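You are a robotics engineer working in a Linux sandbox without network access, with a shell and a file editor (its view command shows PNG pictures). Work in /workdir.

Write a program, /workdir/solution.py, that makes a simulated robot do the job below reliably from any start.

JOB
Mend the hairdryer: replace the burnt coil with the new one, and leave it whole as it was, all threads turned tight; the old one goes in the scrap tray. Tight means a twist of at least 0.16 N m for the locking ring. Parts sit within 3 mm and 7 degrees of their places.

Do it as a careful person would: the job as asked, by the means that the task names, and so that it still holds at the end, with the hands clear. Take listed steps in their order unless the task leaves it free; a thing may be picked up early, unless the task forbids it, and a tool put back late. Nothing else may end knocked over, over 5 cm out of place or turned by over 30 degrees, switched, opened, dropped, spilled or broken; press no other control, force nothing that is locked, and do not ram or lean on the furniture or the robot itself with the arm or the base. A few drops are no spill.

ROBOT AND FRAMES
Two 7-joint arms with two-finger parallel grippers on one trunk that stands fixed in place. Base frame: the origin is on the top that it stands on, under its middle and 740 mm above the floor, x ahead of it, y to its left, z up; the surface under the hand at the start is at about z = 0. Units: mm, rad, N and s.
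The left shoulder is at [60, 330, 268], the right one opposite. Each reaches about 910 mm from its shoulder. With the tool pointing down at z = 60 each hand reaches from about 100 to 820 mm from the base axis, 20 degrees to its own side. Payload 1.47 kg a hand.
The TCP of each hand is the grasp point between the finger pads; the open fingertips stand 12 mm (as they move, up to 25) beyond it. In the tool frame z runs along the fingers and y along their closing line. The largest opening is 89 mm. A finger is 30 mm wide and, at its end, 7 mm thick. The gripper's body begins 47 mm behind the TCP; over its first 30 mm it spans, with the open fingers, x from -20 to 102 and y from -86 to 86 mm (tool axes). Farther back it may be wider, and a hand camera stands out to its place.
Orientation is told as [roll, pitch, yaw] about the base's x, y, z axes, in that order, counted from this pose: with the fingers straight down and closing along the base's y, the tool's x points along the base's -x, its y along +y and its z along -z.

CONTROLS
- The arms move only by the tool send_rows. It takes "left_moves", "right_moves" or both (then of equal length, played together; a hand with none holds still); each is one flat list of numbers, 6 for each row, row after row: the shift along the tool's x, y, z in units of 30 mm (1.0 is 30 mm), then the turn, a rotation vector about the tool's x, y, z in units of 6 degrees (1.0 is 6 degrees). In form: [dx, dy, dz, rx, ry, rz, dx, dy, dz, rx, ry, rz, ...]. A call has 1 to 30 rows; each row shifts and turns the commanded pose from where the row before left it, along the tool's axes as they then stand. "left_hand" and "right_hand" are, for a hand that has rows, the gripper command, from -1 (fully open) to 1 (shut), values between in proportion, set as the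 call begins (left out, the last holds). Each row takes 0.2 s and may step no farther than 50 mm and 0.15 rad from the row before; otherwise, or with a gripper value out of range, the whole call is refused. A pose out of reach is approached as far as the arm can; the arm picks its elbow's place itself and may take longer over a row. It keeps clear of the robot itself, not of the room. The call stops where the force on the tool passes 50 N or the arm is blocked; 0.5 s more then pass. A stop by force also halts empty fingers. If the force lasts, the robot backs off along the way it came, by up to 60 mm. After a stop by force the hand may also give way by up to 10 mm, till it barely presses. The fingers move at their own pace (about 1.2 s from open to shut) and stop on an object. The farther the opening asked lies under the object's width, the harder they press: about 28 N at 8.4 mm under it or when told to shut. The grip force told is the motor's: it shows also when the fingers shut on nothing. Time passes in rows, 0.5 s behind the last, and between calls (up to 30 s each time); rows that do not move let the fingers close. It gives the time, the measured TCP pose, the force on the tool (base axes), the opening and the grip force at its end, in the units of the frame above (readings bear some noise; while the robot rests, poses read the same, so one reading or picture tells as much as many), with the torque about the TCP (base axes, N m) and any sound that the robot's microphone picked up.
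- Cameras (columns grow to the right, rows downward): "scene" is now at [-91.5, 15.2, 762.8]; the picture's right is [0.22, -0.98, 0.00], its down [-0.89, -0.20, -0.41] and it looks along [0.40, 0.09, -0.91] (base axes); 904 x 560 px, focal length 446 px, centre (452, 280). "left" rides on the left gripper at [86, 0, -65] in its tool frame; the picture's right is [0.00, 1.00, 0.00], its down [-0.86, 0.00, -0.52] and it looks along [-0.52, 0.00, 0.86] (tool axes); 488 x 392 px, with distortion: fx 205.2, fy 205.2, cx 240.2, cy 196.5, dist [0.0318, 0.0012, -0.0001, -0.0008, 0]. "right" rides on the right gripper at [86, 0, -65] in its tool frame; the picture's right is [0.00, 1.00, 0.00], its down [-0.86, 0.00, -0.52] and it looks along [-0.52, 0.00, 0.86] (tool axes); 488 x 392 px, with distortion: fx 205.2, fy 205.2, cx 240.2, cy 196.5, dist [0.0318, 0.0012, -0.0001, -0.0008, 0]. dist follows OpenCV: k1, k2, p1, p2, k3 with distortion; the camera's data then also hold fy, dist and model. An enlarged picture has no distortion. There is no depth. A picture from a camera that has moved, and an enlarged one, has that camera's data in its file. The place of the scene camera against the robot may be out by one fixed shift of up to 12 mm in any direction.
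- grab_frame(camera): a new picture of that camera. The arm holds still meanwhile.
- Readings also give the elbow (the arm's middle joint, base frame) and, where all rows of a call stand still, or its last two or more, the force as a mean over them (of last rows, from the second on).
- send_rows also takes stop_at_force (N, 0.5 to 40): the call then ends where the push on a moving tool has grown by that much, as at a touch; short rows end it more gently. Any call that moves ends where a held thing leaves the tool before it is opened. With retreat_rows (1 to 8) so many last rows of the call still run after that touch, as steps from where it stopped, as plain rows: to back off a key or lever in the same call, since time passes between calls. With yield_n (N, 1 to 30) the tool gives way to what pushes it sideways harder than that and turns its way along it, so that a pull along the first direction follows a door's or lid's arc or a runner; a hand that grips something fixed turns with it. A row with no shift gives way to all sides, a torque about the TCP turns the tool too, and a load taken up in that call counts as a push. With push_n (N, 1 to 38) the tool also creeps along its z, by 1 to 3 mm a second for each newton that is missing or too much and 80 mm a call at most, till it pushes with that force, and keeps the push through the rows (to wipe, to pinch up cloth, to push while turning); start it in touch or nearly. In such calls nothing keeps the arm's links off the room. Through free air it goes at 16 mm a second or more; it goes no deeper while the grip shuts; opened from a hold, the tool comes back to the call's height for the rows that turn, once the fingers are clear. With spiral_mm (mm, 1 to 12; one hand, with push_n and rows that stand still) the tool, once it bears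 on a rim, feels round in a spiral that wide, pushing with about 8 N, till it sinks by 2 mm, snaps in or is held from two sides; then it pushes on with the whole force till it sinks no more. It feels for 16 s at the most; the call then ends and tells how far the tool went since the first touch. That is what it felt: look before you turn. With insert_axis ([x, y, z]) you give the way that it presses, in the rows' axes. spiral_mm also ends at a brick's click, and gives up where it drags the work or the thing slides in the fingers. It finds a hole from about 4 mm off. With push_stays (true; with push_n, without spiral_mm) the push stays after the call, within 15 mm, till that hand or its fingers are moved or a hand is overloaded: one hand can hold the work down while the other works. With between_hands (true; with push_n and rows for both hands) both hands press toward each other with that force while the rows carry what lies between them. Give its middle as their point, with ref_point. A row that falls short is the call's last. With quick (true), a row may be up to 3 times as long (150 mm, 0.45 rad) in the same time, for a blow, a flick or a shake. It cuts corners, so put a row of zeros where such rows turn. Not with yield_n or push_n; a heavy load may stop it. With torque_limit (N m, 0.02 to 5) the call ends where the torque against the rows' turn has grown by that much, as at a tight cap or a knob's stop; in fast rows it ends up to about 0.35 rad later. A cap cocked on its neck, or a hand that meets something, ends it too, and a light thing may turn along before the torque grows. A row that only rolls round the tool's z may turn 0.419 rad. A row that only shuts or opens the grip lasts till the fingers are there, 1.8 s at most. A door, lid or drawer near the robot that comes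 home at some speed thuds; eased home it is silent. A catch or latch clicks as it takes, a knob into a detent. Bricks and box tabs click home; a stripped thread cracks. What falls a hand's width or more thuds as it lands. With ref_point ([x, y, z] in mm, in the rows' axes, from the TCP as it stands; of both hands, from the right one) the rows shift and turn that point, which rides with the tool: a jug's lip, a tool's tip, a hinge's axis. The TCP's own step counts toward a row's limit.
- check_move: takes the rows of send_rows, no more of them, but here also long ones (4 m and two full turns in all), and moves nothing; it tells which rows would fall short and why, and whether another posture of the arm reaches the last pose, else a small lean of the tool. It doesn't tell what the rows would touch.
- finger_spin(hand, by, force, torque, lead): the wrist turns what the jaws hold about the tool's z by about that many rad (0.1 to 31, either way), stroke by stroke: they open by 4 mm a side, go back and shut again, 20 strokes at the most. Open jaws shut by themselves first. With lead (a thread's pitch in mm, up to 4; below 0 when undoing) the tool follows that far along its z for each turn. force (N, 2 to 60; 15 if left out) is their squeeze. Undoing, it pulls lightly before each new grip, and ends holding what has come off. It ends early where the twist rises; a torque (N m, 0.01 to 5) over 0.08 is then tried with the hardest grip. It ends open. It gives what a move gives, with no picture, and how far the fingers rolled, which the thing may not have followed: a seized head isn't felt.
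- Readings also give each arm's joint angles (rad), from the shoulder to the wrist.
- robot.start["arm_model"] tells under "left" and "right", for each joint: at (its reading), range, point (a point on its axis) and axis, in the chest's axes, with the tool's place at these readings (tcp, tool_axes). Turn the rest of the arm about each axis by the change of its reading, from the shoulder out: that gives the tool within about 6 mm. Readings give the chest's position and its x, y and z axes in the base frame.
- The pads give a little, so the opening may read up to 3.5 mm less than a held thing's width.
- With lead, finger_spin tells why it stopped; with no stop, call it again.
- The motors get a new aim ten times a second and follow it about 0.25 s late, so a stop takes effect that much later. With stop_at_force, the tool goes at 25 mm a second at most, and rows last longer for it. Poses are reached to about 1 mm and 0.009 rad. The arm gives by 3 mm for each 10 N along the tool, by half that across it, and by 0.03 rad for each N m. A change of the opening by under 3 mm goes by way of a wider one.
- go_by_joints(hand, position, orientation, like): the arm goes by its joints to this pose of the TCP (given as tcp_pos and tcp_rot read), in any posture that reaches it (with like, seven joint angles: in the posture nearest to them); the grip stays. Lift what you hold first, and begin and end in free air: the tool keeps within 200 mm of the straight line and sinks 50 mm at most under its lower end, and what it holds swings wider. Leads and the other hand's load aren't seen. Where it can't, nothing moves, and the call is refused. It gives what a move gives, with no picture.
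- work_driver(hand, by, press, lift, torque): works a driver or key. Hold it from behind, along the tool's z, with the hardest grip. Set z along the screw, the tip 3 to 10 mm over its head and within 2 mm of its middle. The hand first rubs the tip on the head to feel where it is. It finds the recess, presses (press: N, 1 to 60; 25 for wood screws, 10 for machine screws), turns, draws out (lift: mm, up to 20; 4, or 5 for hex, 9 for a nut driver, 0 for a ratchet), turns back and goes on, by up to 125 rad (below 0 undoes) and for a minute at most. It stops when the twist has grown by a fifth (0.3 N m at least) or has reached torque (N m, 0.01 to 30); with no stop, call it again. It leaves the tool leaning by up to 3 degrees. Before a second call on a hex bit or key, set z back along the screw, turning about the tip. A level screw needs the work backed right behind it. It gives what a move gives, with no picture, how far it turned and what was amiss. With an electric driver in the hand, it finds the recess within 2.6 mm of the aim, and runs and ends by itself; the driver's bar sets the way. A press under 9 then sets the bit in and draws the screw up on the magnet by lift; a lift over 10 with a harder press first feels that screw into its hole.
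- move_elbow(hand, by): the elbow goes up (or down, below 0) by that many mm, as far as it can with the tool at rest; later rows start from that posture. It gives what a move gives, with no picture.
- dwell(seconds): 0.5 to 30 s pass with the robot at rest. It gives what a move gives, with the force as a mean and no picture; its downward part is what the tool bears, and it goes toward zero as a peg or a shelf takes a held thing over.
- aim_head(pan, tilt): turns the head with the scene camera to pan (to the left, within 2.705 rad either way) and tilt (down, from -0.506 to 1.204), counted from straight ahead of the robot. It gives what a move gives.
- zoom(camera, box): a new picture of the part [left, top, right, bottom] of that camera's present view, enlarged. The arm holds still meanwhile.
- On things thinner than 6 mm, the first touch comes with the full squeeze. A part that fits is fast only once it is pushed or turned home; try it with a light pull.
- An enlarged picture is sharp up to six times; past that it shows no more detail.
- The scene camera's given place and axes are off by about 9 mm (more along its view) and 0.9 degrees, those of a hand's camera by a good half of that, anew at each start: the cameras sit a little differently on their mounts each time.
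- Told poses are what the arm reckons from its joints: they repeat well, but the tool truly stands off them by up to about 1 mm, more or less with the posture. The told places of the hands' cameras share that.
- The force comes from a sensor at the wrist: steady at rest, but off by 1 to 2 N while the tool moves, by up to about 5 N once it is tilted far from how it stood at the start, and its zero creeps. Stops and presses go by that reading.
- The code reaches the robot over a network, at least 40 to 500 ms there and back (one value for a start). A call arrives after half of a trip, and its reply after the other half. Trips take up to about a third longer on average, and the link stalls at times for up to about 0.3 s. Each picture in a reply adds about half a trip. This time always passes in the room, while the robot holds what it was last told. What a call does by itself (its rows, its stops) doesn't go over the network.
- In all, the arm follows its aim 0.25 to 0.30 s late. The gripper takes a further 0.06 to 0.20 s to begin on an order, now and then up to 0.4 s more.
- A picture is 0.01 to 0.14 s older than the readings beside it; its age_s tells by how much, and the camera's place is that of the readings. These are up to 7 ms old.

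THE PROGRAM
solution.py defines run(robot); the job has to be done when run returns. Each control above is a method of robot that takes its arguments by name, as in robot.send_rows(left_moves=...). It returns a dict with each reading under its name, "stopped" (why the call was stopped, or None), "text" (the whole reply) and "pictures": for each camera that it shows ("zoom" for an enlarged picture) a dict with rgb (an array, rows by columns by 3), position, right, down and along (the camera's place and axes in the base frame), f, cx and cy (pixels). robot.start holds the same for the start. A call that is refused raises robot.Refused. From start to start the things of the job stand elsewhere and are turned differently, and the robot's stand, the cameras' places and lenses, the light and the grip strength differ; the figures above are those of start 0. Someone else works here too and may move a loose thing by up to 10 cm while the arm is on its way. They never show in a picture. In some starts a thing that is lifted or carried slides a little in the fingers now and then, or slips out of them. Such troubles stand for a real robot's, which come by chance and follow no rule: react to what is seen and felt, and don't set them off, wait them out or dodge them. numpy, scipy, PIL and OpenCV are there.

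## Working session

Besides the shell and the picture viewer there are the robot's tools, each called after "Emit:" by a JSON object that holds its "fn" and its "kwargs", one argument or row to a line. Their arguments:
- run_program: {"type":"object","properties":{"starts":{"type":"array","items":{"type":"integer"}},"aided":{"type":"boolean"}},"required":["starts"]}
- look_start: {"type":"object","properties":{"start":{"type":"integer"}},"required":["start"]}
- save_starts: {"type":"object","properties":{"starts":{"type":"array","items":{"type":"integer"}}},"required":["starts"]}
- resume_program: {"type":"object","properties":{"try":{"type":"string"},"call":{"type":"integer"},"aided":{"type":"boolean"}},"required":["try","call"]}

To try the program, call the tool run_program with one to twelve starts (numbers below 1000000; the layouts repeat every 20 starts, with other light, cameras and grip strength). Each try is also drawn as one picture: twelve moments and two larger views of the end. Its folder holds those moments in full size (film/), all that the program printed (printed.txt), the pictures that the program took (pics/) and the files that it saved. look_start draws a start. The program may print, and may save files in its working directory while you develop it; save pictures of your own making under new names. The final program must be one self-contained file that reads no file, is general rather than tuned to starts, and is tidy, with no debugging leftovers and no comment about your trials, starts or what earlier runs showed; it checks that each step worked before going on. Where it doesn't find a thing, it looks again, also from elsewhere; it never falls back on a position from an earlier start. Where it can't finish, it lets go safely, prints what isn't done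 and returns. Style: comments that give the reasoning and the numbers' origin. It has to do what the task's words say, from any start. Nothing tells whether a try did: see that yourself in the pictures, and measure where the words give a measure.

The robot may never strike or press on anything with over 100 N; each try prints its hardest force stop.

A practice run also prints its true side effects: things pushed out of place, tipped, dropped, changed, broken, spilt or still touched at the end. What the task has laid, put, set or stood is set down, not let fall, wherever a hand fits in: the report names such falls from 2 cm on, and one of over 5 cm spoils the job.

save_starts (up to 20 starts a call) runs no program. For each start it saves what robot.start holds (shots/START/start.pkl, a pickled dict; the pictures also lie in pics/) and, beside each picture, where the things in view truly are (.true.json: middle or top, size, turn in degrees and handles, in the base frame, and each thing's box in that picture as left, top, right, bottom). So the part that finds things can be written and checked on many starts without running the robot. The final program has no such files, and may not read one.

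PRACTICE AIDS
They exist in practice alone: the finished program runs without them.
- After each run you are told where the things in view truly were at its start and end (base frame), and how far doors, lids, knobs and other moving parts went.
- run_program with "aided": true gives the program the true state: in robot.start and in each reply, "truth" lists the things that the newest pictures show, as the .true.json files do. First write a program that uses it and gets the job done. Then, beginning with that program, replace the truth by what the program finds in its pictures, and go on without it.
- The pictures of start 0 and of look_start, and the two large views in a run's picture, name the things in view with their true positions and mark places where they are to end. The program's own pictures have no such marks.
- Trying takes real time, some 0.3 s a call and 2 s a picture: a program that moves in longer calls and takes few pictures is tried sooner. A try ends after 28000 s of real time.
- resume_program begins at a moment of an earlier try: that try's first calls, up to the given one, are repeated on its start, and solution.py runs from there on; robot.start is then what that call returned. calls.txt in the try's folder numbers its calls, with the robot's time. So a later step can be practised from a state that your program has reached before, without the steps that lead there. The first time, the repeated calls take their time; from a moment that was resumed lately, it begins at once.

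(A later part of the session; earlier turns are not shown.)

```bash
cd /workdir; sed -n 1,520p src/main.py
```

```text
"""Replace the burnt coil of a hairdryer and close it again.

The dryer stands nose down in a fixture. From the top: the rear shell, held by a locking ring; under
it the fan, motor and heat shield, which lift out as one stack; under those the coil. The left arm
does all the work, and the right one stands aside. Units: mm, degrees, N, N m; base frame.
"""
from collections import defaultdict, namedtuple
from functools import lru_cache, partial
from itertools import product

import cv2
import numpy as np
from scipy.ndimage import maximum_filter1d
from scipy.optimize import least_squares
from scipy.spatial.transform import Rotation


class Trouble(Exception):
    """The job cannot go on."""


class Mishap(Trouble):
    """A part is not where it should be; taking it up again may put that right."""


def rotation(rotvec):
    return Rotation.from_rotvec(rotvec).as_matrix()


def heading(degrees):
    return np.array([np.cos(np.radians(degrees)), np.sin(np.radians(degrees))])


def bearing(vector):
    return np.degrees(np.arctan2(vector[1], vector[0]))


def wrap(degrees):
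    return (degrees + 180) % 360 - 180


def apart(a, b):
    """Distance between two points as seen from above."""
    return np.hypot(a[0] - b[0], a[1] - b[1])


# ---------------------------------------------------------------------------------------- seeing

class View:
    """A picture with its camera. `mount` is the camera's true shift and turn against the told one."""

    def __init__(self, picture, mount):
        told = np.column_stack([picture[key] for key in ("right", "down", "along")])
        self.picture = picture
        self.origin = picture["position"] + told @ mount[:3]
        self.axes = told @ rotation(mount[3:])
        self.rgb = picture["rgb"].astype(np.float32)
        self.size = np.array(self.rgb.shape[1::-1])
        self.focal = np.array([picture["f"], picture.get("fy", picture["f"])])
        self.centre = np.array([picture["cx"], picture["cy"]]) - 0.5
        self.dist = picture.get("dist", np.zeros(5))

    def local(self, points):
        return (np.asarray(points) - self.origin) @ self.axes

    def pixel(self, points):
        local = self.local(points)
        depth = np.maximum(local[..., 2], 1e-3)
        x, y = local[..., 0] / depth, local[..., 1] / depth
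        k1, k2, p1, p2 = self.dist[:4]
        rr = np.minimum(x * x + y * y, 9)  # far outside the picture the lens model means nothing
        gain = 1 + k1 * rr + k2 * rr * rr
        bent = np.stack([x * gain + 2 * p1 * x * y + p2 * (rr + 2 * x * x),
                         y * gain + p1 * (rr + 2 * y * y) + 2 * p2 * x * y], axis=-1)
        return self.centre + self.focal * bent

    def at_height(self, point, z):
        """Where the line of sight through `point` passes the height z."""
        ray = np.asarray(point) - self.origin
        return self.origin + ray * (z - self.origin[2]) / ray[2]

    def plan(self, centre, reach, step):
        """The level plane through `centre` drawn to scale: colours, places, and what is in view."""
        ticks = np.arange(-round(reach / step), round(reach / step) + 1) * step
        x, y = np.meshgrid(centre[0] + ticks, centre[1] + ticks)
        points = np.dstack([x, y, np.full_like(x, centre[2])])
        pixels = self.pixel(points).astype(np.float32)
        seen = ((pixels >= 0) & (pixels <= self.size - 1)).all(axis=-1)
        rgb = cv2.remap(self.rgb, pixels, None, cv2.INTER_LINEAR, borderMode=cv2.BORDER_REPLICATE)
        return rgb, points, seen


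# A pattern is a flat face drawn to scale: shade(x, y) is 1 where it is light, 0 where it is dark and
# nan where it does not matter. Matching is by normalised correlation, so exposure and tint drop out.
Pattern = namedtuple("Pattern", "shade radius step channel angles sure")
# What has no telling face is matched as a solid of revolution, its foot tilted up by `tilt`. Its sections
# are (start, end, radius, shade), counted toward the foot from the point that is to be found.
Solid = namedtuple("Solid", "sections tilt channel sure")
Hit = namedtuple("Hit", "score point angle")


def grille_shade(x, y):
    """The rear shell's top: light bars every 4 mm from r = 3.7, and a rim from r = 22 to 25."""
    r = np.hypot(x, y)
    return np.where(r < 24.7, (r > 22) | (r > 2) & (np.abs((r - 1.7) % 4 - 2) < 0.9), np.nan)


def star_shade(x, y):
    """A coil's top: three crossed mica plates, 1.8 mm thick."""
    off = np.min([np.abs(x * s - y * c) for c, s in map(heading, (0, 60, 120))], axis=0)
    return np.where((np.hypot(x, y) < 15) & (off < 2.6), off < 0.9, np.nan)


def hub_shade(x, y):
    """The fan's top: hub and rim. The blades between them may stand any way."""
    r = np.hypot(x, y)
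    light = (r > 2.2) & (r < 6) | (r > 17.7) & (r < 19)
    return np.where((r < 7.5) | (r > 16) & (r < 20), light, np.nan)


def disc_shade(x, y):
    """The motor without the fan: a steel face, 24 mm across, lighter than what is round it."""
    r = np.hypot(x, y)
    return np.select([r < 8.5, r < 11.5, r < 12.3, r < 15], [np.nan, 1, np.nan, 0], np.nan)


def mouth_shade(x, y):
    """The heat shield without the motor: a light rim round a dark bore."""
    r = np.hypot(x, y)
    return np.select([r < 10, r < 17.2, r < 20.5, r < 24], [np.nan, 0, 1, 0.5], np.nan)


def leaflet_shade(x, y):
    """The leaflet's front edge, 420 mm long, with the card at x > 0 and bare table before it."""
    card = (x > 0) & (np.abs(y) < 210)
    return np.where((x > -40) & (x < np.where(np.abs(y) < 200, 25, 0)) & (np.abs(y) < 240)
                    | (x >= 0) & (x < 15) & (np.abs(y) > 225) & (np.abs(y) < 260), card, np.nan)


def solid_shade(solid, eye, x, y):
    """A solid as a camera at `eye` sees it, foot toward +x, with 7 mm of table round it.
    Each line of sight is followed till it meets one of the sections."""
    c, s = heading(solid.tilt)
    drawn = np.full_like(x, np.nan)
    for height in np.arange(-45, 33, 2):
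        ahead, aside = x + (eye[0] - x) * height / eye[2], y + (eye[1] - y) * height / eye[2]
        along, off_axis = c * ahead + s * height, np.hypot(aside, c * height - s * ahead)
        for start, end, radius, shade in solid.sections:
            miss = np.maximum(np.maximum(start - along, along - end), off_axis - radius)
            drawn[(miss < 7) & np.isnan(drawn)] = 0
            drawn[miss < 0] = shade
    return drawn


def lightness(rgb):
    return np.log(rgb[..., 1] + 20)


def steeliness(rgb):
    """Light and warm grey against the surroundings, clipped so that a faint edge counts like a glaring one."""
    grey = np.log(rgb[..., :2].min(axis=-1) + 20)
    light = grey + 1.5 * (grey - np.log(rgb[..., 2] + 20))
    return np.clip(light - cv2.GaussianBlur(light, (0, 0), 7), -0.15, 0.15)


def sootiness(rgb):
    """Lightness of black things: what shines through their gaps counts no more than their lit edges."""
    return np.log(np.minimum(rgb[..., 1], 40) + 10)


def blackness(rgb):
    return -np.log(np.clip(rgb.max(axis=-1), 30, 80))


def yellowness(rgb):
    """High for mica and copper, but not for the red tray."""
    return np.clip(np.log((rgb[..., 1] + 10) / (rgb[..., 2] + 10)), -0.05, 0.25)


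def orangeness(rgb):
    return (rgb[..., 0] - rgb[..., 2]) / 100


def redness(rgb):
    return np.log((rgb[..., 0] + 10) / (rgb[..., 1] + 10))


def warmth(rgb):
    """Red against blue, counted from the table's, which is the coolest large surface in view."""
    ratio = np.log((rgb[..., 0] + 10) / (rgb[..., 2] + 10))
    return ratio - np.percentile(ratio, 25)


def creaminess(rgb):
    return np.clip(warmth(rgb), 0, 0.3)


def greyness(rgb):
    """Above the bluish table for steel and black alike, whatever the light on them, and below it for orange."""
    warm = warmth(rgb)
    return 2 * (np.clip(warm, 0.03, 0.15) - np.clip(warm - 0.45, 0, 0.24))


# A match is sure midway between the score of a thing that is there and that of a chance likeness.
SURE = 0.38  # for a finely drawn face these are 0.5 or more, and under 0.25
SURE_STAR = 0.47  # the plates of a coil on its side look a little like its star
SURE_ROUND = 0.6  # any dark spot looks half like a bore, and any light one half like a disc
SURE_OUTLINE = 0.73  # an outline says less than a face: a fingertip of the hand scores up to 0.7
SURE_GREY = 0.79  # and many things are grey
GRILLE = Pattern(grille_shade, 25, 0.4, lightness, (0,), SURE)
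STAR = Pattern(star_shade, 15, 0.4, lightness, range(0, 60, 4), SURE_STAR)
BURNT_STAR = STAR._replace(channel=sootiness)
HUB = Pattern(hub_shade, 20, 0.4, orangeness, (0,), SURE)
DISC = Pattern(disc_shade, 15, 0.4, steeliness, (0,), SURE_ROUND)
MOUTH = Pattern(mouth_shade, 24, 0.5, lightness, (0,), SURE_ROUND)
LEAFLET = Pattern(leaflet_shade, 265, 5, creaminess, range(-36, 37, 3), SURE)
# The motor is found at its flange. It lies on that and on its body's edge, or with the fan on, on the fan's.
BODY_FLANGE_SPIGOT = (-24, -2, 12, 1), (-2, 2, 20.5, 1), (2, 6, 16.5, 1)
MOTOR_SIDE = Solid(((-40, -24, 2, 1), *BODY_FLANGE_SPIGOT), 23, greyness, SURE_GREY)
BLOWER_SIDE = Solid(((-39, -24, 19, -1), *BODY_FLANGE_SPIGOT), 3, greyness, SURE_GREY)
FAN_SIDE = Solid(((-7.5, 7.5, 19, -1),), 0, greyness, SURE_GREY)
SHIELD_SIDE = Solid(((-27.5, 27.5, 20.5, 1),), 0, creaminess, SURE_OUTLINE)
COIL_SIDE = Solid(((-27, 23, 16.5, 1), (23, 27, 20.5, 1)), 0, yellowness, SURE_OUTLINE)  # body, disc
BURNT_SIDE = COIL_SIDE._replace(channel=blackness)


@lru_cache(maxsize=200)
def stencil(shade, radius, step, angle):
    """A pattern turned by `angle` as zero-mean weights and their mask, drawn 3 x finer for smooth edges."""
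    cells = 2 * int(np.ceil(radius / step)) + 1
    ticks = (np.arange(3 * cells) - (3 * cells - 1) / 2) * step / 3
    x, y = np.meshgrid(ticks, ticks)
    c, s = heading(angle)
    drawn = shade(c * x + s * y, c * y - s * x).reshape(cells, 3, cells, 3).mean(axis=(1, 3))
    mask = np.isfinite(drawn)
    weights = np.where(mask, drawn - drawn[mask].mean(), 0)
    return (weights / np.linalg.norm(weights)).astype(np.float32), mask.astype(np.float32)


def match(view, pattern, near, reach, taken=()):
    """The best place of a level pattern within `reach` of the point `near`, at that point's height.
    Places in or close by the boxes `taken` do not count."""
    if isinstance(pattern, Solid):
        return match_solid(view, pattern, near, reach, taken)
    rgb, points, _ = view.plan(near, reach + pattern.radius + pattern.step, pattern.step)
    image = pattern.channel(rgb).astype(np.float32)
    image -= image.mean()
    rim = int(np.ceil(pattern.radius / pattern.step))
    points = points[rim:-rim, rim:-rim]
    free = distance(points, taken) > 10
    best = Hit(-1, np.asarray(near), 0)
    for angle in pattern.angles:
        weights, mask = stencil(pattern.shade, pattern.radius, pattern.step, angle)
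        fit, total, squares = (cv2.matchTemplate(a, b, cv2.TM_CCORR)
                               for a, b in ((image, weights), (image, mask), (image * image, mask)))
        # The added grain of 3 % keeps blank areas from scoring by chance.
        spread = np.maximum(squares - total ** 2 / mask.sum(), 0) + mask.sum() * 0.03 ** 2
        score = free * fit / np.sqrt(spread)
        row, col = np.unravel_index(score[1:-1, 1:-1].argmax(), np.subtract(score.shape, 2))
        peak = score[row:row + 3, col:col + 3]
        if peak[1, 1] > best.score:
            between = [np.clip(0.5 * (a - c) / min(a - 2 * b + c, -1e-6), -1, 1)
                       for a, b, c in (peak[1], peak[:, 1])]
            best = Hit(float(peak[1, 1]), points[row + 1, col + 1] + np.r_[between, 0] * pattern.step, angle)
    return best


def match_by_size(view, pattern, near, reach, span):
    """Like match, but the height is free by `span` either way and follows from the apparent size."""
    step = 0.02 * (view.origin[2] - near[2])  # 2 % of size shifts a rim by a quarter of its width
    count = np.ceil(span / step)
    hit = max((match(view, pattern, view.at_height(near, near[2] + k * step), reach)
               for k in np.arange(-count, count + 1)), key=lambda h: h.score)
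    return max((match(view, pattern, view.at_height(hit.point, hit.point[2] + k * step), 2)
                for k in np.linspace(-1, 1, 9)), key=lambda h: h.score)


def match_solid(view, solid, near, reach, taken):
    """Like match; the hit's angle is the way to the foot. How a solid looks depends on where it is,
    so it is drawn anew for the place of a first, rough hit."""
    def best(near, reach, step, angles):
        eyes = ((view.origin - near) @ rotation([0, 0, np.radians(angle)]) for angle in angles)
        drawings = (Pattern(partial(solid_shade, solid, eye), 54, step, solid.channel, (angle,), solid.sure)
                    for eye, angle in zip(eyes, angles))
        return max((match(view, drawn, near, reach, taken) for drawn in drawings), key=lambda hit: hit.score)

    rough = best(near, reach, 3, np.arange(0, 360, 15))
    return best(rough.point, 8, 1.5, rough.angle + np.r_[-12:13:3, 168:193:3])


class Plan:
    """A level plane drawn to scale, its colours counted from the table's."""
    STEP = 3

    def __init__(self, view, centre, reach):
        rgb, self.points, self.seen = view.plan(centre, reach, self.STEP)
        logs = np.log(cv2.GaussianBlur(rgb, (3, 3), 0) + 10)
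        ratio = logs[..., 0] - logs[..., 2]
        coolest = self.seen & (ratio <= np.percentile(ratio[self.seen], 50))
        logs -= np.median(logs[coolest], axis=0)
        # Warmth: plate -0.12, table 0, white 0.22, card 0.3, and copper, gold or red over 0.5.
        self.warm = logs[..., 0] - logs[..., 2]
        self.red = logs[..., 0] - logs[..., 1]
        self.light = logs[..., 1]

    def blobs(self, mask, least_area, join=0):
        """The patches of `mask` as arrays of xy, largest first; gaps up to `join` wide are bridged."""
        mask = (mask & self.seen).astype(np.uint8)
        bridge = np.ones((join // self.STEP | 1,) * 2, np.uint8)
        count, labels = cv2.connectedComponents(cv2.morphologyEx(mask, cv2.MORPH_CLOSE, bridge))
        found = [self.points[(labels == k) & (mask > 0)][:, :2] for k in range(1, count)]
        return sorted((xy for xy in found if len(xy) * self.STEP ** 2 >= least_area), key=len, reverse=True)

    def is_bare(self, xy, radius):
        """Whether nothing but table shows within `radius` of xy."""
        disc = np.linalg.norm(self.points[..., :2] - xy[:2], axis=-1) < radius
        table = self.seen & (np.abs(self.warm) < 0.09) & (np.abs(self.light) < 0.5)
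        return disc.any() and table[disc].mean() > 0.98


def rectangle(xy):
    """Middle, length, width and direction of the smallest rectangle round these points."""
    middle, (a, b), angle = cv2.minAreaRect(xy.astype(np.float32))
    return (np.array(middle), a, b, angle) if a > b else (np.array(middle), b, a, angle + 90)


# ---------------------------------------------------------------------------------------- moving
# A pose is [x, y, z, yaw, lean]. The jaws always close level. With a lean the fingers point toward
# the yaw, which takes the camera down. The yaw is not wrapped: it keeps count of the wrist's turn.

SHOULDER = np.array([60.0, 330.0])  # of the left arm
STRAIGHT_DOWN = np.diag([-1.0, 1.0, -1.0])
FULL_GAP = 89.0
OUT_OF_REACH, LOST = "out of reach", "left the tool"  # the robot's own words


def tool_axes(pose):
    return rotation([0, 0, np.radians(pose[3])]) @ STRAIGHT_DOWN @ rotation([0, -np.radians(pose[4]), 0])


def drawn_back(pose, length):
    """The pose that far back along the fingers."""
    return np.r_[pose[:3] - length * tool_axes(pose)[:, 2], pose[3:]]


def at_height(pose, z):
    return np.r_[pose[:2], z, pose[3:]]


def straight(start, end, step=40.0, turn_step=7.5):
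    """Poses from start to end, one for each row (the robot allows 50 mm and 8.6 degrees)."""
    change = end - start
    count = int(np.ceil(max(np.linalg.norm(change[:3]) / step, np.hypot(*change[3:]) / turn_step, 1e-6)))
    return [start + change * k / count for k in range(1, count + 1)]


def round_shoulder(start, end, pace):
    """Like straight, but on an arc round the shoulder, so that the hand never comes too near it."""
    polar = [np.r_[apart(p, SHOULDER), bearing(p[:2] - SHOULDER), p[2:]] for p in (start, end)]
    change = polar[1] - polar[0]
    length = np.linalg.norm([change[0], np.radians(change[1]) * max(polar[0][0], polar[1][0]), change[2]])
    count = int(np.ceil(max(length / 36, np.hypot(*change[3:]) / 7.5, 1e-6) / pace))
    steps = [polar[0] + change * k / count for k in range(1, count + 1)]
    return [np.r_[SHOULDER + p[0] * heading(p[1]), p[2:]] for p in steps]


class Arm:
    """Turns poses into the robot's relative rows."""

    def __init__(self, robot, side):
        self.robot, self.side = robot, side
        self.reply = robot.start
        self.gap_asked = FULL_GAP
        joints = self.read("joint angles")
        self.pose = np.r_[0, 0, 0, 180 + np.degrees(joints[6] - joints[0] - joints[2]), 0]
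        self.take_stock()

    def read(self, name):
        return np.array(self.reply[f"{self.side}_{name}"], float)

    @property
    def position(self):
        return self.read("tcp_pos")

    @property
    def axes(self):
        return Rotation.from_euler("xyz", self.read("tcp_rot")).as_matrix() @ STRAIGHT_DOWN

    @property
    def gap(self):
        return float(self.read("finger_gap"))

    @property
    def is_gripping(self):
        return self.gap > self.gap_asked + 3

    def take_stock(self):
        """Go on from the measured pose, as the robot does after a stop."""
        self.aim = self.position, self.axes
        _, across, along = self.axes.T
        yaw = self.pose[3] + wrap(bearing(across) - 90 - self.pose[3])
        self.pose = np.r_[self.position, yaw, bearing([-along[2], along[:2] @ heading(yaw)])]

    def rows(self, poses):
        """The rows through these poses, and the aim that they leave. The robot drops the tiniest
        steps, so they are dropped here too and made up for in later rows."""
        position, axes = self.aim
        numbers = []
        for pose in poses:
            turn = Rotation.from_matrix(axes.T @ tool_axes(pose)).as_rotvec(degrees=True)
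            row = np.r_[(pose[:3] - position) @ axes / 30, turn / 6].round(3)
            row[np.abs(row) < 0.003] = 0
            position, axes = position + axes @ row[:3] * 30, axes @ rotation(np.radians(row[3:] * 6))
            numbers += row.tolist()
        return {f"{self.side}_moves": numbers}, (position, axes)

    def can_follow(self, poses):
        thinned = poses[::-((len(poses) + 29) // 30)][::-1]  # a check takes 30 rows, but also long ones
        return "every row is in reach" in self.robot.check_move(**self.rows(thinned)[0])["text"]

    def follow(self, poses, loaded=False, **options):
        """Go through the poses. Returns why the robot stopped short, or None."""
        for first in range(0, len(poses), 30):
            part = poses[first:first + 30]
            moves, aim = self.rows(part)
            self.reply = self.robot.send_rows(**moves, **options)
            if self.reply["stopped"] or OUT_OF_REACH in self.reply["text"]:
                self.take_stock()
                return self.reply["stopped"] or OUT_OF_REACH
            self.aim, self.pose = aim, part[-1]
            if not loaded:
                # The robot's own aim is never told. Each reading lies within 1 mm of it, so drawing
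                # ours part of the way toward the readings keeps the two from drifting apart.
                turn = Rotation.from_matrix(aim[1].T @ self.axes).as_rotvec()
                self.aim = aim[0] + 0.4 * (self.position - aim[0]), aim[1] @ rotation(0.4 * turn)
        return None

    def move(self, pose, step=40.0, **options):
        return self.follow(straight(self.pose, pose, step), **options)

    def set_gap(self, gap):
        self.gap_asked = gap
        self.reply = self.robot.send_rows(**{f"{self.side}_moves": [0.0] * 6,
                                             f"{self.side}_hand": 1 - 2 * gap / FULL_GAP})

    def feel_for_hole(self, force, width):
        self.reply = self.robot.send_rows(**{f"{self.side}_moves": [0.0] * 12}, push_n=force, spiral_mm=width)
        self.take_stock()


# ---------------------------------------------------------------------------------------- keeping clear

CLEARANCE = 12  # covers the head camera's error about where things stand
Box = namedtuple("Box", "middle axes half rounding")


def block(xy, direction, length, width, height):
    return Box(np.r_[xy[:2], height / 2], rotation([0, 0, np.radians(direction)]),
               np.array([length, width, height]) / 2, 0)


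def post(xy, radius, height):
    """An upright round thing. Its rounded top is raised so that it covers the real edge."""
    core = max(height - radius / 2, 0)
    return Box(np.r_[xy[:2], core / 2], np.eye(3), np.array([0, 0, core / 2]), radius)


def hand_balls(gap):
    """Balls [x, y, z, radius] in the tool frame that cover fingers, knuckles, camera, body and wrist."""
    side = gap / 2
    jaw = [(0, side + 3, 10, 15), (0, side + 8, -15, 17), (0, side + 22, -45, 20), (0, side + 15, -75, 25)]
    return np.array(jaw + [(x, -y, z, r) for x, y, z, r in jaw]
                    + [(86, 0, -70, 28), (55, 0, -110, 35), (0, 0, -95, 48), (0, 0, -150, 55),
                       (0, 0, -200, 60), (0, 0, -250, 80), (-70, 0, -270, 75)], float)


def distance(points, boxes):
    """How far each point is from the nearest box."""
    least = np.full(points.shape[:-1], np.inf)
    for box in boxes:
        outside = np.maximum(np.abs((points - box.middle) @ box.axes) - box.half, 0)
        least = np.minimum(least, np.linalg.norm(outside, axis=-1) - box.rounding)
    return least


def room(poses, balls, boxes):
    """The least distance between the balls, carried through these poses, and the boxes."""
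    centres = np.array([pose[:3] + balls[:, :3] @ tool_axes(pose).T for pose in poses])
    return (distance(centres, boxes) - balls[:, 3]).min()


# ---------------------------------------------------------------------------------------- the bench

# The parts' own measures. face: the look of its top, and top: that face's height over the foot. side: its
# look when toppled. width: where it is gripped. radius: the largest. hold: the TCP's height over the foot,
# as deep as the dryer and the palm allow. depth: how far below the TCP it may reach if it slides in the
# fingers. seat: the foot's height in the dryer. snag: the least that it stands higher there when it has
# caught on a rim. period: of its symmetry.
Part = namedtuple("Part", "name face top side width radius hold depth seat snag period")
SHELL = Part("rear shell", GRILLE, 78, None, 50, 31, 65, 103, 75, 28, 360)  # the loose ring hangs on it
OLD_COIL = Part("burnt coil", BURNT_STAR, 54, BURNT_SIDE, 33, 21, 57, 78, 45, 21, 60)
NEW_COIL = OLD_COIL._replace(name="new coil", face=STAR, side=COIL_SIDE)
SHIELD = Part("heat shield", MOUTH, 55, SHIELD_SIDE, 41, 21, 53, 75, 49, 22, 360)
MOTOR = Part("motor", DISC, 30, MOTOR_SIDE, 24, 21, 34, 54, 100, 2.5, 360)
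FAN = Part("fan", HUB, 15, FAN_SIDE, 38, 19, 25, 45, 130, 10, 360)
# These three only rest on one another. They travel as one stack, the jaws on shield and motor at once,
# but a slip can part them.
STACK = SHIELD._replace(name="motor stack", face=HUB, top=96, side=None)
FANLESS = SHIELD._replace(name="shield with the motor", face=DISC, top=81, side=None)
BLOWER = MOTOR._replace(name="motor with the fan", face=HUB, top=45, side=BLOWER_SIDE, width=41, hold=25)
GROUPS = {STACK: (SHIELD, MOTOR, FAN), FANLESS: (SHIELD, MOTOR), BLOWER: (MOTOR, FAN)}
PALM_ON_STACK = 50.5  # the TCP's height over the stack's foot when the palm rests on the motor's shaft
LYING_AXIS, LYING_HOLD = 19.5, 30  # heights of a toppled part's middle, and of the TCP that grips it

# How a part is held: the width between the jaws, and the TCP's height and lean for setting it down.
Hold = namedtuple("Hold", "width height lean")

RIM = 75  # height of the front shell's rim
TRAY_LENGTH, TRAY_WIDTH, TRAY_FLOOR, TRAY_RIM = 130, 110, 4, 30
WORK_AREA = np.array([300.0, 180.0, 0.0]), 480  # middle and reach of the table before the robot
```

```bash
cd /workdir; sed -n 520,1000p src/main.py
```

```text
WORK_AREA = np.array([300.0, 180.0, 0.0]), 480  # middle and reach of the table before the robot
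RIGHT_REST = np.array([270.0, -250.0, 480.0, -20.0, 0.0])  # high up, before its own shoulder
LOOKOUT = np.array([370.0, 400.0, 350.0, 225.0, 0.0])  # here the left arm hides least from the head
SECOND_LOOKOUT = np.array([420.0, 120.0, 390.0, 150.0, 0.0])  # and from here it hides other places
OPEN_MIDDLE = np.array([220.0, 50.0])  # by way of this place the hand gets round the head's mast
CRAMPED = 200  # with the wrist nearer to the shoulder than this, the elbow is folded nearly to its end
STRETCHED = 680  # and beyond this it is straight
WRIST = 250  # how far it lies behind the TCP
LEANS = (0, 14, 21, 30, 45)  # a leaning hand reaches nearer to the shoulder
HEAD_TILT = 1.145
FAR, NEAR, CLOSE = 140, 90, 46  # the TCP's heights over a part for a first look, a second and a last
HIGH = 280  # and over the table for a wide view
CARRY = 42  # parts are carried this high: over the tray's rim, yet with no long way to fall


class Bench:
    """Knows what stands where, and takes the left hand about without touching any of it."""

    def __init__(self, robot):
        self.robot = robot
        self.arm = Arm(robot, "left")
        self.arm_at_start = self.arm.position, self.arm.axes
        self.mounts = {"scene": np.zeros(6), "left": np.zeros(6)}
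        self.head_view = self.table = None  # the head camera's latest picture, and the plan drawn from it
        self.axis = None  # xy of the dryer
        self.handle = None  # the direction of its handle
        self.leaflet, self.bystanders = [], []  # boxes
        self.tray = None  # middle, length, width, direction
        self.feet = {}  # where each part stands
        self.facing = {}  # which way its pattern lay when it was last seen
        self.toppled = set()
        self.held = self.hold = None  # the part in the hand, and how it is held
        self.failed_grips = []

    # ------------------------------------------------------------------ pictures

    def picture(self, camera):
        return View(self.robot.grab_frame(camera=camera)["pictures"][camera], self.mounts[camera])

    def zoom(self, camera, point, reach):
        """An enlarged picture that shows `reach` mm round the point."""
        whole = self.head_view if camera == "scene" else self.hand_view()
        half = np.clip(reach * whole.focal[1] / whole.local(point)[2], whole.size[1] / 12, whole.size[1] / 2)
        half = half * whole.size / whole.size[1]
        middle = np.clip(whole.pixel(point), half, whole.size - half)
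        box = np.r_[middle - half, middle + half].round().astype(int).tolist()
        return View(self.robot.zoom(camera=camera, box=box)["pictures"]["zoom"], self.mounts[camera])

    def hand_view(self):
        """The hand camera as it stands now, without taking a picture."""
        picture = dict(self.robot.start["pictures"]["left"])
        position, axes = self.arm_at_start
        turn = self.arm.axes @ axes.T
        picture["position"] = self.arm.position + turn @ (picture["position"] - position)
        picture.update({key: turn @ picture[key] for key in ("right", "down", "along")})
        return View(picture, self.mounts["left"])

    def head_looks(self):
        """Take fresh pictures of the table for as long as the caller asks, each from elsewhere."""
        for lookout, pan in ((LOOKOUT, 0.22), (SECOND_LOOKOUT, 0.65), (LOOKOUT, -0.25)):
            self.travel(lookout)
            self.robot.aim_head(pan=pan, tilt=HEAD_TILT)
            self.head_view = self.picture("scene")
            self.table = Plan(self.head_view, *WORK_AREA)
            yield self.head_view

    # ------------------------------------------------------------------ finding things

    def survey(self):
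        right = Arm(self.robot, "right")
        right.pose[3] = wrap(right.pose[3])
        for arm, pose in ((right, RIGHT_REST), (self.arm, LOOKOUT)):
            stop = arm.move(at_height(arm.pose, max(arm.pose[2], LOOKOUT[2]))) or arm.move(pose)
            if stop:
                raise Trouble(f"the {arm.side} arm cannot get out of the head camera's way: {stop}")
        if not any(self.find_dryer() and self.calibrate() for _ in self.head_looks()):
            raise Trouble("the dryer is not in sight")
        self.look_round()
        if self.tray is None:
            self.find_tray(self.axis)
        if NEW_COIL not in self.feet:
            self.find([NEW_COIL], [np.r_[self.axis + 150 * heading(self.handle + 180), 0]])

    def find_dryer(self):
        """The fixture's plate is the only thing bluer than the table, but for its print on the leaflet."""
        plates = self.table.blobs((self.table.warm < -0.05) & (self.table.light < -0.3), 1500, join=24)
        for plate in plates[:4]:
            middle, _, _, direction = rectangle(plate)
            near = np.r_[middle, SHELL.seat + SHELL.top]
            hit = match_by_size(self.zoom("scene", near, 150), GRILLE, near, 130, 25)
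            if hit.score > SURE:
                self.axis = self.head_view.at_height(hit.point, near[2])[:2]
                self.handle = direction + 180 * (heading(direction) @ (middle - self.axis) < 0)
                return True
        return False

    def calibrate(self):
        """Find the hand camera's mount and the dryer's axis together, from the grille at its known
        height: seen from opposite sides the mount's error changes sign, and its size gives the range."""
        top = np.r_[self.axis, SHELL.seat + SHELL.top]
        outward = bearing(self.axis - SHOULDER)
        sightings = []
        for height, yaw, reach in ((FAR, 80, 45), (CLOSE, 80, 20), (CLOSE, 260, 25)):
            self.travel(np.r_[top[:2], top[2] + height, outward + yaw, 0])
            view = self.zoom("left", top, reach + 30)
            hit = match_by_size(view, GRILLE, top, reach, 20)
            if hit.score < SURE:
                return False
            sightings.append((view.picture, view.local(hit.point)))
            top = np.r_[hit.point[:2], top[2]]

        def misfit(guess):
            errors = [guess[:3] / 5, guess[3:6] / 0.01]  # the mount is told to be off by about this much
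            for picture, seen in sightings:
                due = View(picture, guess[:6]).local(np.r_[guess[6:], top[2]])
                errors += [(seen[:2] * due[2] / seen[2] - due[:2]) / 0.3, [(seen[2] / due[2] - 1) / 0.01]]
            return np.concatenate(errors)

        fit = least_squares(misfit, np.r_[np.zeros(6), top[:2]])
        if fit.cost > 25:  # about ten times what these errors should add up to
            return False
        # The head camera saw the same grille: its miss there holds for the rest of the table too.
        self.mounts["scene"][:3] = np.r_[fit.x[6:] - self.axis, 0] @ self.head_view.axes
        self.mounts["left"], self.axis = fit.x[:6], fit.x[6:]
        self.feet.update({part: np.r_[self.axis, part.seat] for part in (SHELL, STACK, OLD_COIL)})
        return True

    def look_round(self):
        """Note with the head camera what stands round the closed dryer; someone may have moved it."""
        view = next(self.head_looks())
        facing = [angle + round(self.handle) + 90 for angle in LEAFLET.angles]  # it stands along the fixture
        edge = match(view, LEAFLET._replace(angles=facing), np.r_[self.axis, 0], 350)
        if edge.score > SURE:
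            # Its front rises by 265 over a depth of 97; the box is the slab behind that face.
            axes = rotation([0, 0, np.radians(edge.angle)]) @ rotation([0, np.radians(20), 0])
            self.leaflet = [Box(edge.point + axes @ [40, 0, 141], axes, np.array([40, 215, 141]), 0)]
        self.tray = tray_in(view, *WORK_AREA) or self.tray
        self.bystanders = []
        for middle in small_warm_things(view):
            near = np.r_[middle, NEW_COIL.top]
            hit = match(self.zoom("scene", near, 60), STAR, near, 30)
            if hit.score > SURE:
                self.feet[NEW_COIL] = np.r_[hit.point[:2], 0]
            else:
                self.bystanders.append(post(middle, 25, 45))

    def find_tray(self, near):
        """Look at the tray from above, till it is found right under the hand."""
        def places():
            yield near
            for view in self.head_looks():
                tray = tray_in(view, *WORK_AREA)
                if tray:
                    yield tray[0]
            yield from round_about(near, 200)

        for place in places():
            for _ in range(4):
                tray = self.hover(place, 220) and tray_in(self.picture("left"), place, 220)
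                if not tray:
                    break
                self.tray = tray
                if apart(tray[0], place) < 30:
                    return
                place = tray[0]
        raise Trouble("the scrap tray is not in sight")

    def in_tray(self, foot):
        middle, length, width, direction = self.tray
        along, across = (abs((foot[:2] - middle) @ heading(direction + turn)) for turn in (0, 90))
        return along < length / 2 - 15 and across < width / 2 - 15

    def look_for(self, part, foot, reach):
        """Look with the hand camera for the part's top, and note where it stands."""
        top = foot + [0, 0, part.top]
        view = self.zoom("left", top, reach + 25)
        hit = match(view, part.face, top, reach)
        if hit.score < part.face.sure or part in (OLD_COIL, NEW_COIL) and coil_at(view, hit.point) is not part:
            return False
        self.feet[part], self.facing[part] = np.r_[hit.point[:2], foot[2]], hit.angle
        self.toppled.discard(part)
        if part is NEW_COIL:  # the head camera may have taken it for something else
            self.bystanders = [box for box in self.bystanders if apart(box.middle, hit.point) > 25]
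        return True

    def look_again(self, part):
        """A like face at another height seems to shift and to shrink as the camera comes nearer."""
        foot = self.feet.pop(part)
        return (self.is_vacant(foot, part, 10) and self.hover(foot, part.top + NEAR)
                and self.look_for(part, foot, 5))

    def look_for_toppled(self, part, near):
        """Follow a part that is on its side till it has stopped rolling, and note how it lies.
        The first look is from high up, where the fingers hide nothing and all is seen at much one slant."""
        middle = np.r_[near[:2], LYING_AXIS]
        if part not in self.toppled:
            self.hover(middle, HIGH)
        for _ in range(12):
            hit = match(self.zoom("left", middle, 150), part.side, middle, 125, self.obstacles(part))
            if hit.score < part.side.sure:
                return False
            if apart(hit.point, middle) < 1.5:
                foot = np.r_[hit.point[:2], 0]
                # Seen at a slant, an upright part has much the same outline; its top tells them apart.
                if not (self.look_for(part, foot, 60) and self.look_again(part)):
                    self.feet[part], self.facing[part] = foot, hit.angle
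                    self.toppled.add(part)
                return True
            middle = hit.point
            self.hover(middle, part.top + FAR)
            self.robot.dwell(seconds=2)
        return False

    def is_vacant(self, xy, part, space):
        """Whether all else that is known keeps that far from this place."""
        return distance(np.r_[xy[:2], 25], self.obstacles(part)) > space

    def scan_for(self, parts):
        """Places where enlarged pictures of the head camera show something like these parts, best first."""
        looks = [(part.face, part.top, ()) for part in parts]
        looks += [(part.side, LYING_AXIS, self.obstacles(part)) for part in parts if part.side]
        hits = []
        for y, x in product((110, 330, -110, 550), (90, 310, 530)):
            view = self.zoom("scene", np.array([x, y, parts[0].top / 2]), 160)
            for look, height, taken in looks:
                hit = match(view, look, np.array([x, y, height]), 115, taken)
                hits.append((hit.score / look.sure, *hit.point[:2]))
        # A half hidden part scores low, and the hand camera has the last word anyway.
        return [np.array([x, y, 0]) for likeness, x, y in sorted(hits, reverse=True)[:5] if likeness > 0.65]

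    def find(self, parts, likely):
        """Find one of these parts, which all have the same lowest piece, and return it. The hand camera
        looks from above: at the likely places, else anywhere on the table."""
        def places():
            yield from likely
            for _ in self.head_looks():
                yield from self.scan_for(parts) + likely[:1]
            yield from (np.r_[xy, 0] for xy in round_about(likely[-1], 160))

        for foot in places():
            inside = foot[2] == parts[0].seat
            height = CLOSE if inside and not self.arm.is_gripping else FAR  # a held piece hides what is close
            for part in parts:
                if not self.hover(foot, foot[2] + parts[0].top + height):
                    break
                due = None if part in self.toppled else self.feet.get(part)
                if self.look_for(part, foot, 8 if inside else 115):
                    if inside or due is not None and apart(due, self.feet[part]) < 12 or self.look_again(part):
                        return part
                if part.side and not inside and self.look_for_toppled(part, foot):
                    return part
        raise Trouble(f"the {parts[-1].name} is not to be seen anywhere")

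    def parts_of(self, whole):
        """The parts in which it now is, from the bottom up."""
        return sorted((part for part in self.feet if pieces(part)[0] in pieces(whole)), key=lambda p: p.seat)

    # ------------------------------------------------------------------ getting about

    def in_dryer(self, part):
        return bool(self.feet[part][2] == part.seat)

    def is_seated(self, part):
        """The camera looks at a slant, so a part that sits too high seems to be off the axis too."""
        return self.in_dryer(part) and apart(self.feet[part], self.axis) < 4

    def dryer_height(self, but=None):
        return max([RIM] + [part.seat + part.top for part in self.feet
                            if part not in (but, self.held) and self.in_dryer(part)])

    def loose_things(self, but=None):
        boxes = [block(foot, self.facing[part], part.top, 2 * part.radius, 2 * part.radius)
                 if part in self.toppled else post(foot, part.radius, foot[2] + part.top)
                 for part, foot in self.feet.items() if part not in (but, self.held) and not self.in_dryer(part)]
        if self.tray:
            middle, length, width, direction = self.tray
            boxes += [block(middle + out / 2 * heading(direction + turn), direction + turn, 4, wall, TRAY_RIM)
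                      for turn, out, wall in zip(range(0, 360, 90), (length, width) * 2, (width, length) * 2)]
        return boxes + self.leaflet + self.bystanders

    def obstacles(self, but=None):
        if not self.feet:
            return []
        fixture = block(self.axis + 95 * heading(self.handle), self.handle, 140, 70, 66)
        head_post = block(np.array([5, 0]), 0, 110, 70, 135)
        return self.loose_things(but) + [post(self.axis, 28, self.dryer_height(but)), fixture, head_post]

    def route(self, pose, via, low):
        """The way there through free air: straight up, across, and down. It runs at one height that
        clears everything, or else low, rising only over what stands in the way."""
        arm, part = self.arm, self.held
        balls = hand_balls(arm.gap)
        if part:
            drop = np.arange(part.depth - part.radius - 10, -1, -15)
            balls = np.vstack([balls, [(0, 0, z, part.radius) for z in drop]])
        stations = [arm.pose] + ([] if via is None else [np.r_[via, (arm.pose + pose)[2:4] / 2, 0]]) + [pose]
        level = [p for start, end in zip(stations, stations[1:])
                 for p in round_shoulder(at_height(start, 0), at_height(end, 0), 0.5 if part else 1)]
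        boxes = self.obstacles()
        ends = arm.pose[2], pose[2]
        choices = (max(ends) if not low else part.hold + CARRY if part else min(ends)) + np.arange(0, 250, 10)
        heights = [next((z for z in choices if room([at_height(p, z)], balls, boxes) > CLEARANCE), choices[-1])
                   for p in level]
        heights = maximum_filter1d(heights, 3 if low else 2 * len(level))
        path = [arm.pose]
        for corner in [at_height(arm.pose, max(heights[0], arm.pose[2]))] + list(map(at_height, level, heights)):
            if np.abs(corner - path[-1]).max() > 1:
                path += straight(path[-1], corner, 25 if part else 40, 8)
        return path[1:] + straight(path[-1], pose, 25)

    def is_holding(self):
        return abs(self.arm.gap - self.hold.width) < 2.5

    def check_hold(self):
        if self.held and not self.is_holding():
            raise Mishap(f"the {self.held.name} slipped from the fingers")

    def go(self, pose, onward=()):
        """Go there if the arm can, and could go on through `onward`. Returns whether it did."""
        for via, low in product((None, OPEN_MIDDLE), (True, False) if self.held else (False, True)):
            path = self.route(pose, via, low)
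            if self.arm.can_follow(path + list(onward)):
                stop = self.arm.follow(path)
                self.check_hold()
                if not stop:
                    return True
                if LOST in stop:
                    raise Mishap("a piece fell from the fingers")
                if stop != OUT_OF_REACH:
                    raise Trouble(f"the arm stopped on its way: {stop}")
        return False

    def travel(self, pose):
        """Go to a pose in the open, if need be by rising and turning to the middle of the table first."""
        halfway = np.r_[OPEN_MIDDLE, 300, 150, 0]
        if not (self.go(pose) or self.go(halfway) and self.go(pose)):
            raise Trouble("the arm finds no way")

    def hover(self, xy, z):
        """Bring the hand, fingers down, over xy. The camera looks toward the yaw, so where the robot's
        body is in the way it can also look from farther back."""
        middle = bearing(xy[:2] - SHOULDER) + 180  # of the wrist's range
        options = [(back + (abs(twist) + abs(middle + twist - self.arm.pose[3])) / 4,
                    np.r_[xy[:2] - back * heading(middle + twist), z, middle + twist, 0])
                   for back in (0, 60, 120) for twist in range(-120, 121, 40)]
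        balls, boxes = hand_balls(self.arm.gap), self.obstacles()
        return any(CRAMPED < apart(pose, SHOULDER) < STRETCHED and room([pose], balls, boxes) > CLEARANCE
                   and self.go(pose) for _, pose in sorted(options, key=lambda option: option[0]))

    def merit(self, pose, gap, boxes):
        """How good a grip is. Room round the hand counts most; with too little, the merit is None."""
        balls = hand_balls(gap)
        space = room([pose], balls, boxes)
        twist = abs(pose[3] - bearing(pose[:2] - SHOULDER) - 180)  # of the wrist, from its middle
        # Balls and boxes stand out from the real things, and the last 30 mm go by feel.
        if twist > 125 or space < -14 or room([drawn_back(pose, 30), drawn_back(pose, 60)], balls, boxes) < 0:
            return None
        cramp = max(CRAMPED - apart(drawn_back(pose, WRIST), SHOULDER), 0)
        failed = sum(np.abs(pose - other).max() < 20 for other in self.failed_grips)
        return min(space, 25) + 4 * min(space, 0) - 3 * cramp - 50 * failed - twist / 30

    def grips(self, part, foot, holds, best_yaw=None):
        """Poses of the hand, each with its hold, for the part at `foot`; the best first."""
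        boxes = self.loose_things(part) if foot[2] == part.seat else self.obstacles(part)
        first = bearing(foot[:2] - SHOULDER) if best_yaw is None else best_yaw
        options = []
        for hold, turn in product(holds, range(-540, 541, 15)):
            pose = np.r_[foot[:2], foot[2] + hold.height, first + turn, hold.lean]
            bonus = -max(hold.lean, 25) * (hold.lean > 0)
            if best_yaw is not None:
                period = 360 if hold.height == LYING_HOLD else part.period
                bonus -= np.sqrt(min(turn % period, -turn % period)) * 2.5 + abs(turn) / 20
            options.append((self.merit(pose, hold.width + 24, boxes), bonus, pose, hold))
        return best_first(options)

    def side_grips(self, part, foot, facing):
        """The same for a toppled part: across it, or else end to end.

        Held across, it is upright once the hand has leaned over by 95 degrees (the motor: 113). Wrist and
        camera clear the table from -48 to 35. That is enough: a coil or the shield rocks onto its foot
        from up to 36 degrees off, and the squat motor from 45.
        """
        boxes = self.obstacles(part)
        across = next(2 * radius for _, end, radius, _ in part.side.sections if end > 0)
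        to_foot = part.side.sections[-1][1]
        righting = {} if part is OLD_COIL else {(0, 35): -48, (0, 25): -48, (180, -48): 35}  # lean afterward
        options = []
        ways = facing + np.array([0, 180] if part in (SHIELD, FAN) else [0])  # both ends are alike
        for footward, turn, lean, shift in product(ways, range(-540, 541, 90), (0, 25, 35, -48), (0, 11, 18)):
            if (turn % 180 == 0) != (shift > 0) or part.side.tilt and not shift:
                continue
            pose = np.r_[foot[:2] - shift * heading(footward), LYING_HOLD, footward + turn, lean]
            hold, bonus = Hold(across if shift else part.top, LYING_HOLD, lean), -abs(lean) / 2
            if (turn % 360, lean) in righting:
                hold, bonus = Hold(across, max(to_foot + shift, 27), righting[turn % 360, lean]), abs(lean)
            options.append((self.merit(pose, hold.width + 16, boxes), bonus - shift / 10, pose, hold))
        return best_first(options)

    def approach(self, grips, before):
        """Go to before(pose) for the first of the grips that can be reached; returns that grip, or None."""
        for pose, hold in grips:
            beyond = at_height(pose, pose[2] - 6)
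            # Near its limits the arm's posture counts, so the last stretch is checked again from there.
            if self.go(before(pose), [beyond]) and self.arm.can_follow(straight(self.arm.pose, beyond, 5)):
                return pose, hold
        return None

    def free_spots(self, part):
        """Bare places on the table with room for the hand round them, the nearest first."""
        for space in (85, 60):  # room for the open jaws turned any way, or at least some way
            for radius, side in product(range(120, 420, 20), sorted(range(-180, 180, 10), key=abs)):
                spot = np.r_[self.axis + radius * heading(self.handle + 180 + side), 0]
                if (CRAMPED + 30 < apart(spot, SHOULDER) < 620 and self.is_vacant(spot, part, space)
                        and self.table.is_bare(spot, 40)):
                    yield spot

    def tray_spots(self):
        """The middle of the tray, and after that a place on its most open side."""
        middle = self.tray[0]
        return [np.r_[middle + shift * heading(bearing(OPEN_MIDDLE - middle)), TRAY_FLOOR] for shift in (0, 25)]


def pieces(part):
    return GROUPS.get(part, (part,))


def starting(sequence):
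    """The parts that are made of the first of these pieces, or the first few; the tallest first."""
    return [part for part in (*GROUPS, sequence[0]) if pieces(part) == sequence[:len(pieces(part))]]


def best_first(options):
    possible = [option for option in options if option[0] is not None]
    return [option[2:] for option in sorted(possible, key=lambda option: -option[0] - option[1])]


def coil_at(view, top):
    """Both coils have the same star, but green is over blue by about 25 in clean mica and by 3 in soot."""
    rgb = view.plan(top, 15, 1)[0]
    return NEW_COIL if np.percentile(rgb[..., 1] - rgb[..., 2], 85) > 11 else OLD_COIL


def round_about(xy, radius):
    return [xy[:2] + radius * heading(direction) for direction in range(0, 360, 60)]


def tray_in(view, near, reach):
    """The scrap tray is the one large red rectangle."""
    plan = Plan(view, np.r_[near[:2], TRAY_RIM], reach)
    for blob in plan.blobs(plan.red > 0.5, 6000, join=9):
        tray = rectangle(blob)
        if abs(tray[1] - TRAY_LENGTH) < 25 and abs(tray[2] - TRAY_WIDTH) < 25:
            return tray
    return None


def small_warm_things(view):
    """Middles of copper, gold or orange things of a coil's size that stand on bare table."""
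    plan = Plan(view, WORK_AREA[0] + [0, 0, NEW_COIL.top / 2], WORK_AREA[1])
    for blob in plan.blobs(plan.warm > 0.45, 400, join=9):
        radius = np.linalg.norm(plan.points[..., :2] - blob.mean(axis=0), axis=-1)
        around = plan.warm[(radius > 40) & (radius < 55)]
        if len(blob) * plan.STEP ** 2 < 5000 and (around < 0.1).mean() > 0.3:
            yield blob.mean(axis=0)


# ---------------------------------------------------------------------------------------- the ring

class Ring:
    """Turns the locking ring stroke by stroke.

    It lies too deep under the shell's top to be gripped from above. Leaning by 52 degrees, the palm
    just clears the shell and the camera the table, and the whole hand swings round the dryer's axis.
    """
    WIDTH, LEAN, GRIP_HEIGHT = 62, 52, 75
    THREAD, PITCH = 3 * 360, 3.0  # three turns from tight to free
    TIGHT = 0.4  # well over the 0.16 that is asked: the wrist's reading is only good to about 0.1

    def __init__(self, bench):
        self.bench, self.arm = bench, bench.arm
        self.undone = 0  # degrees from tight
```

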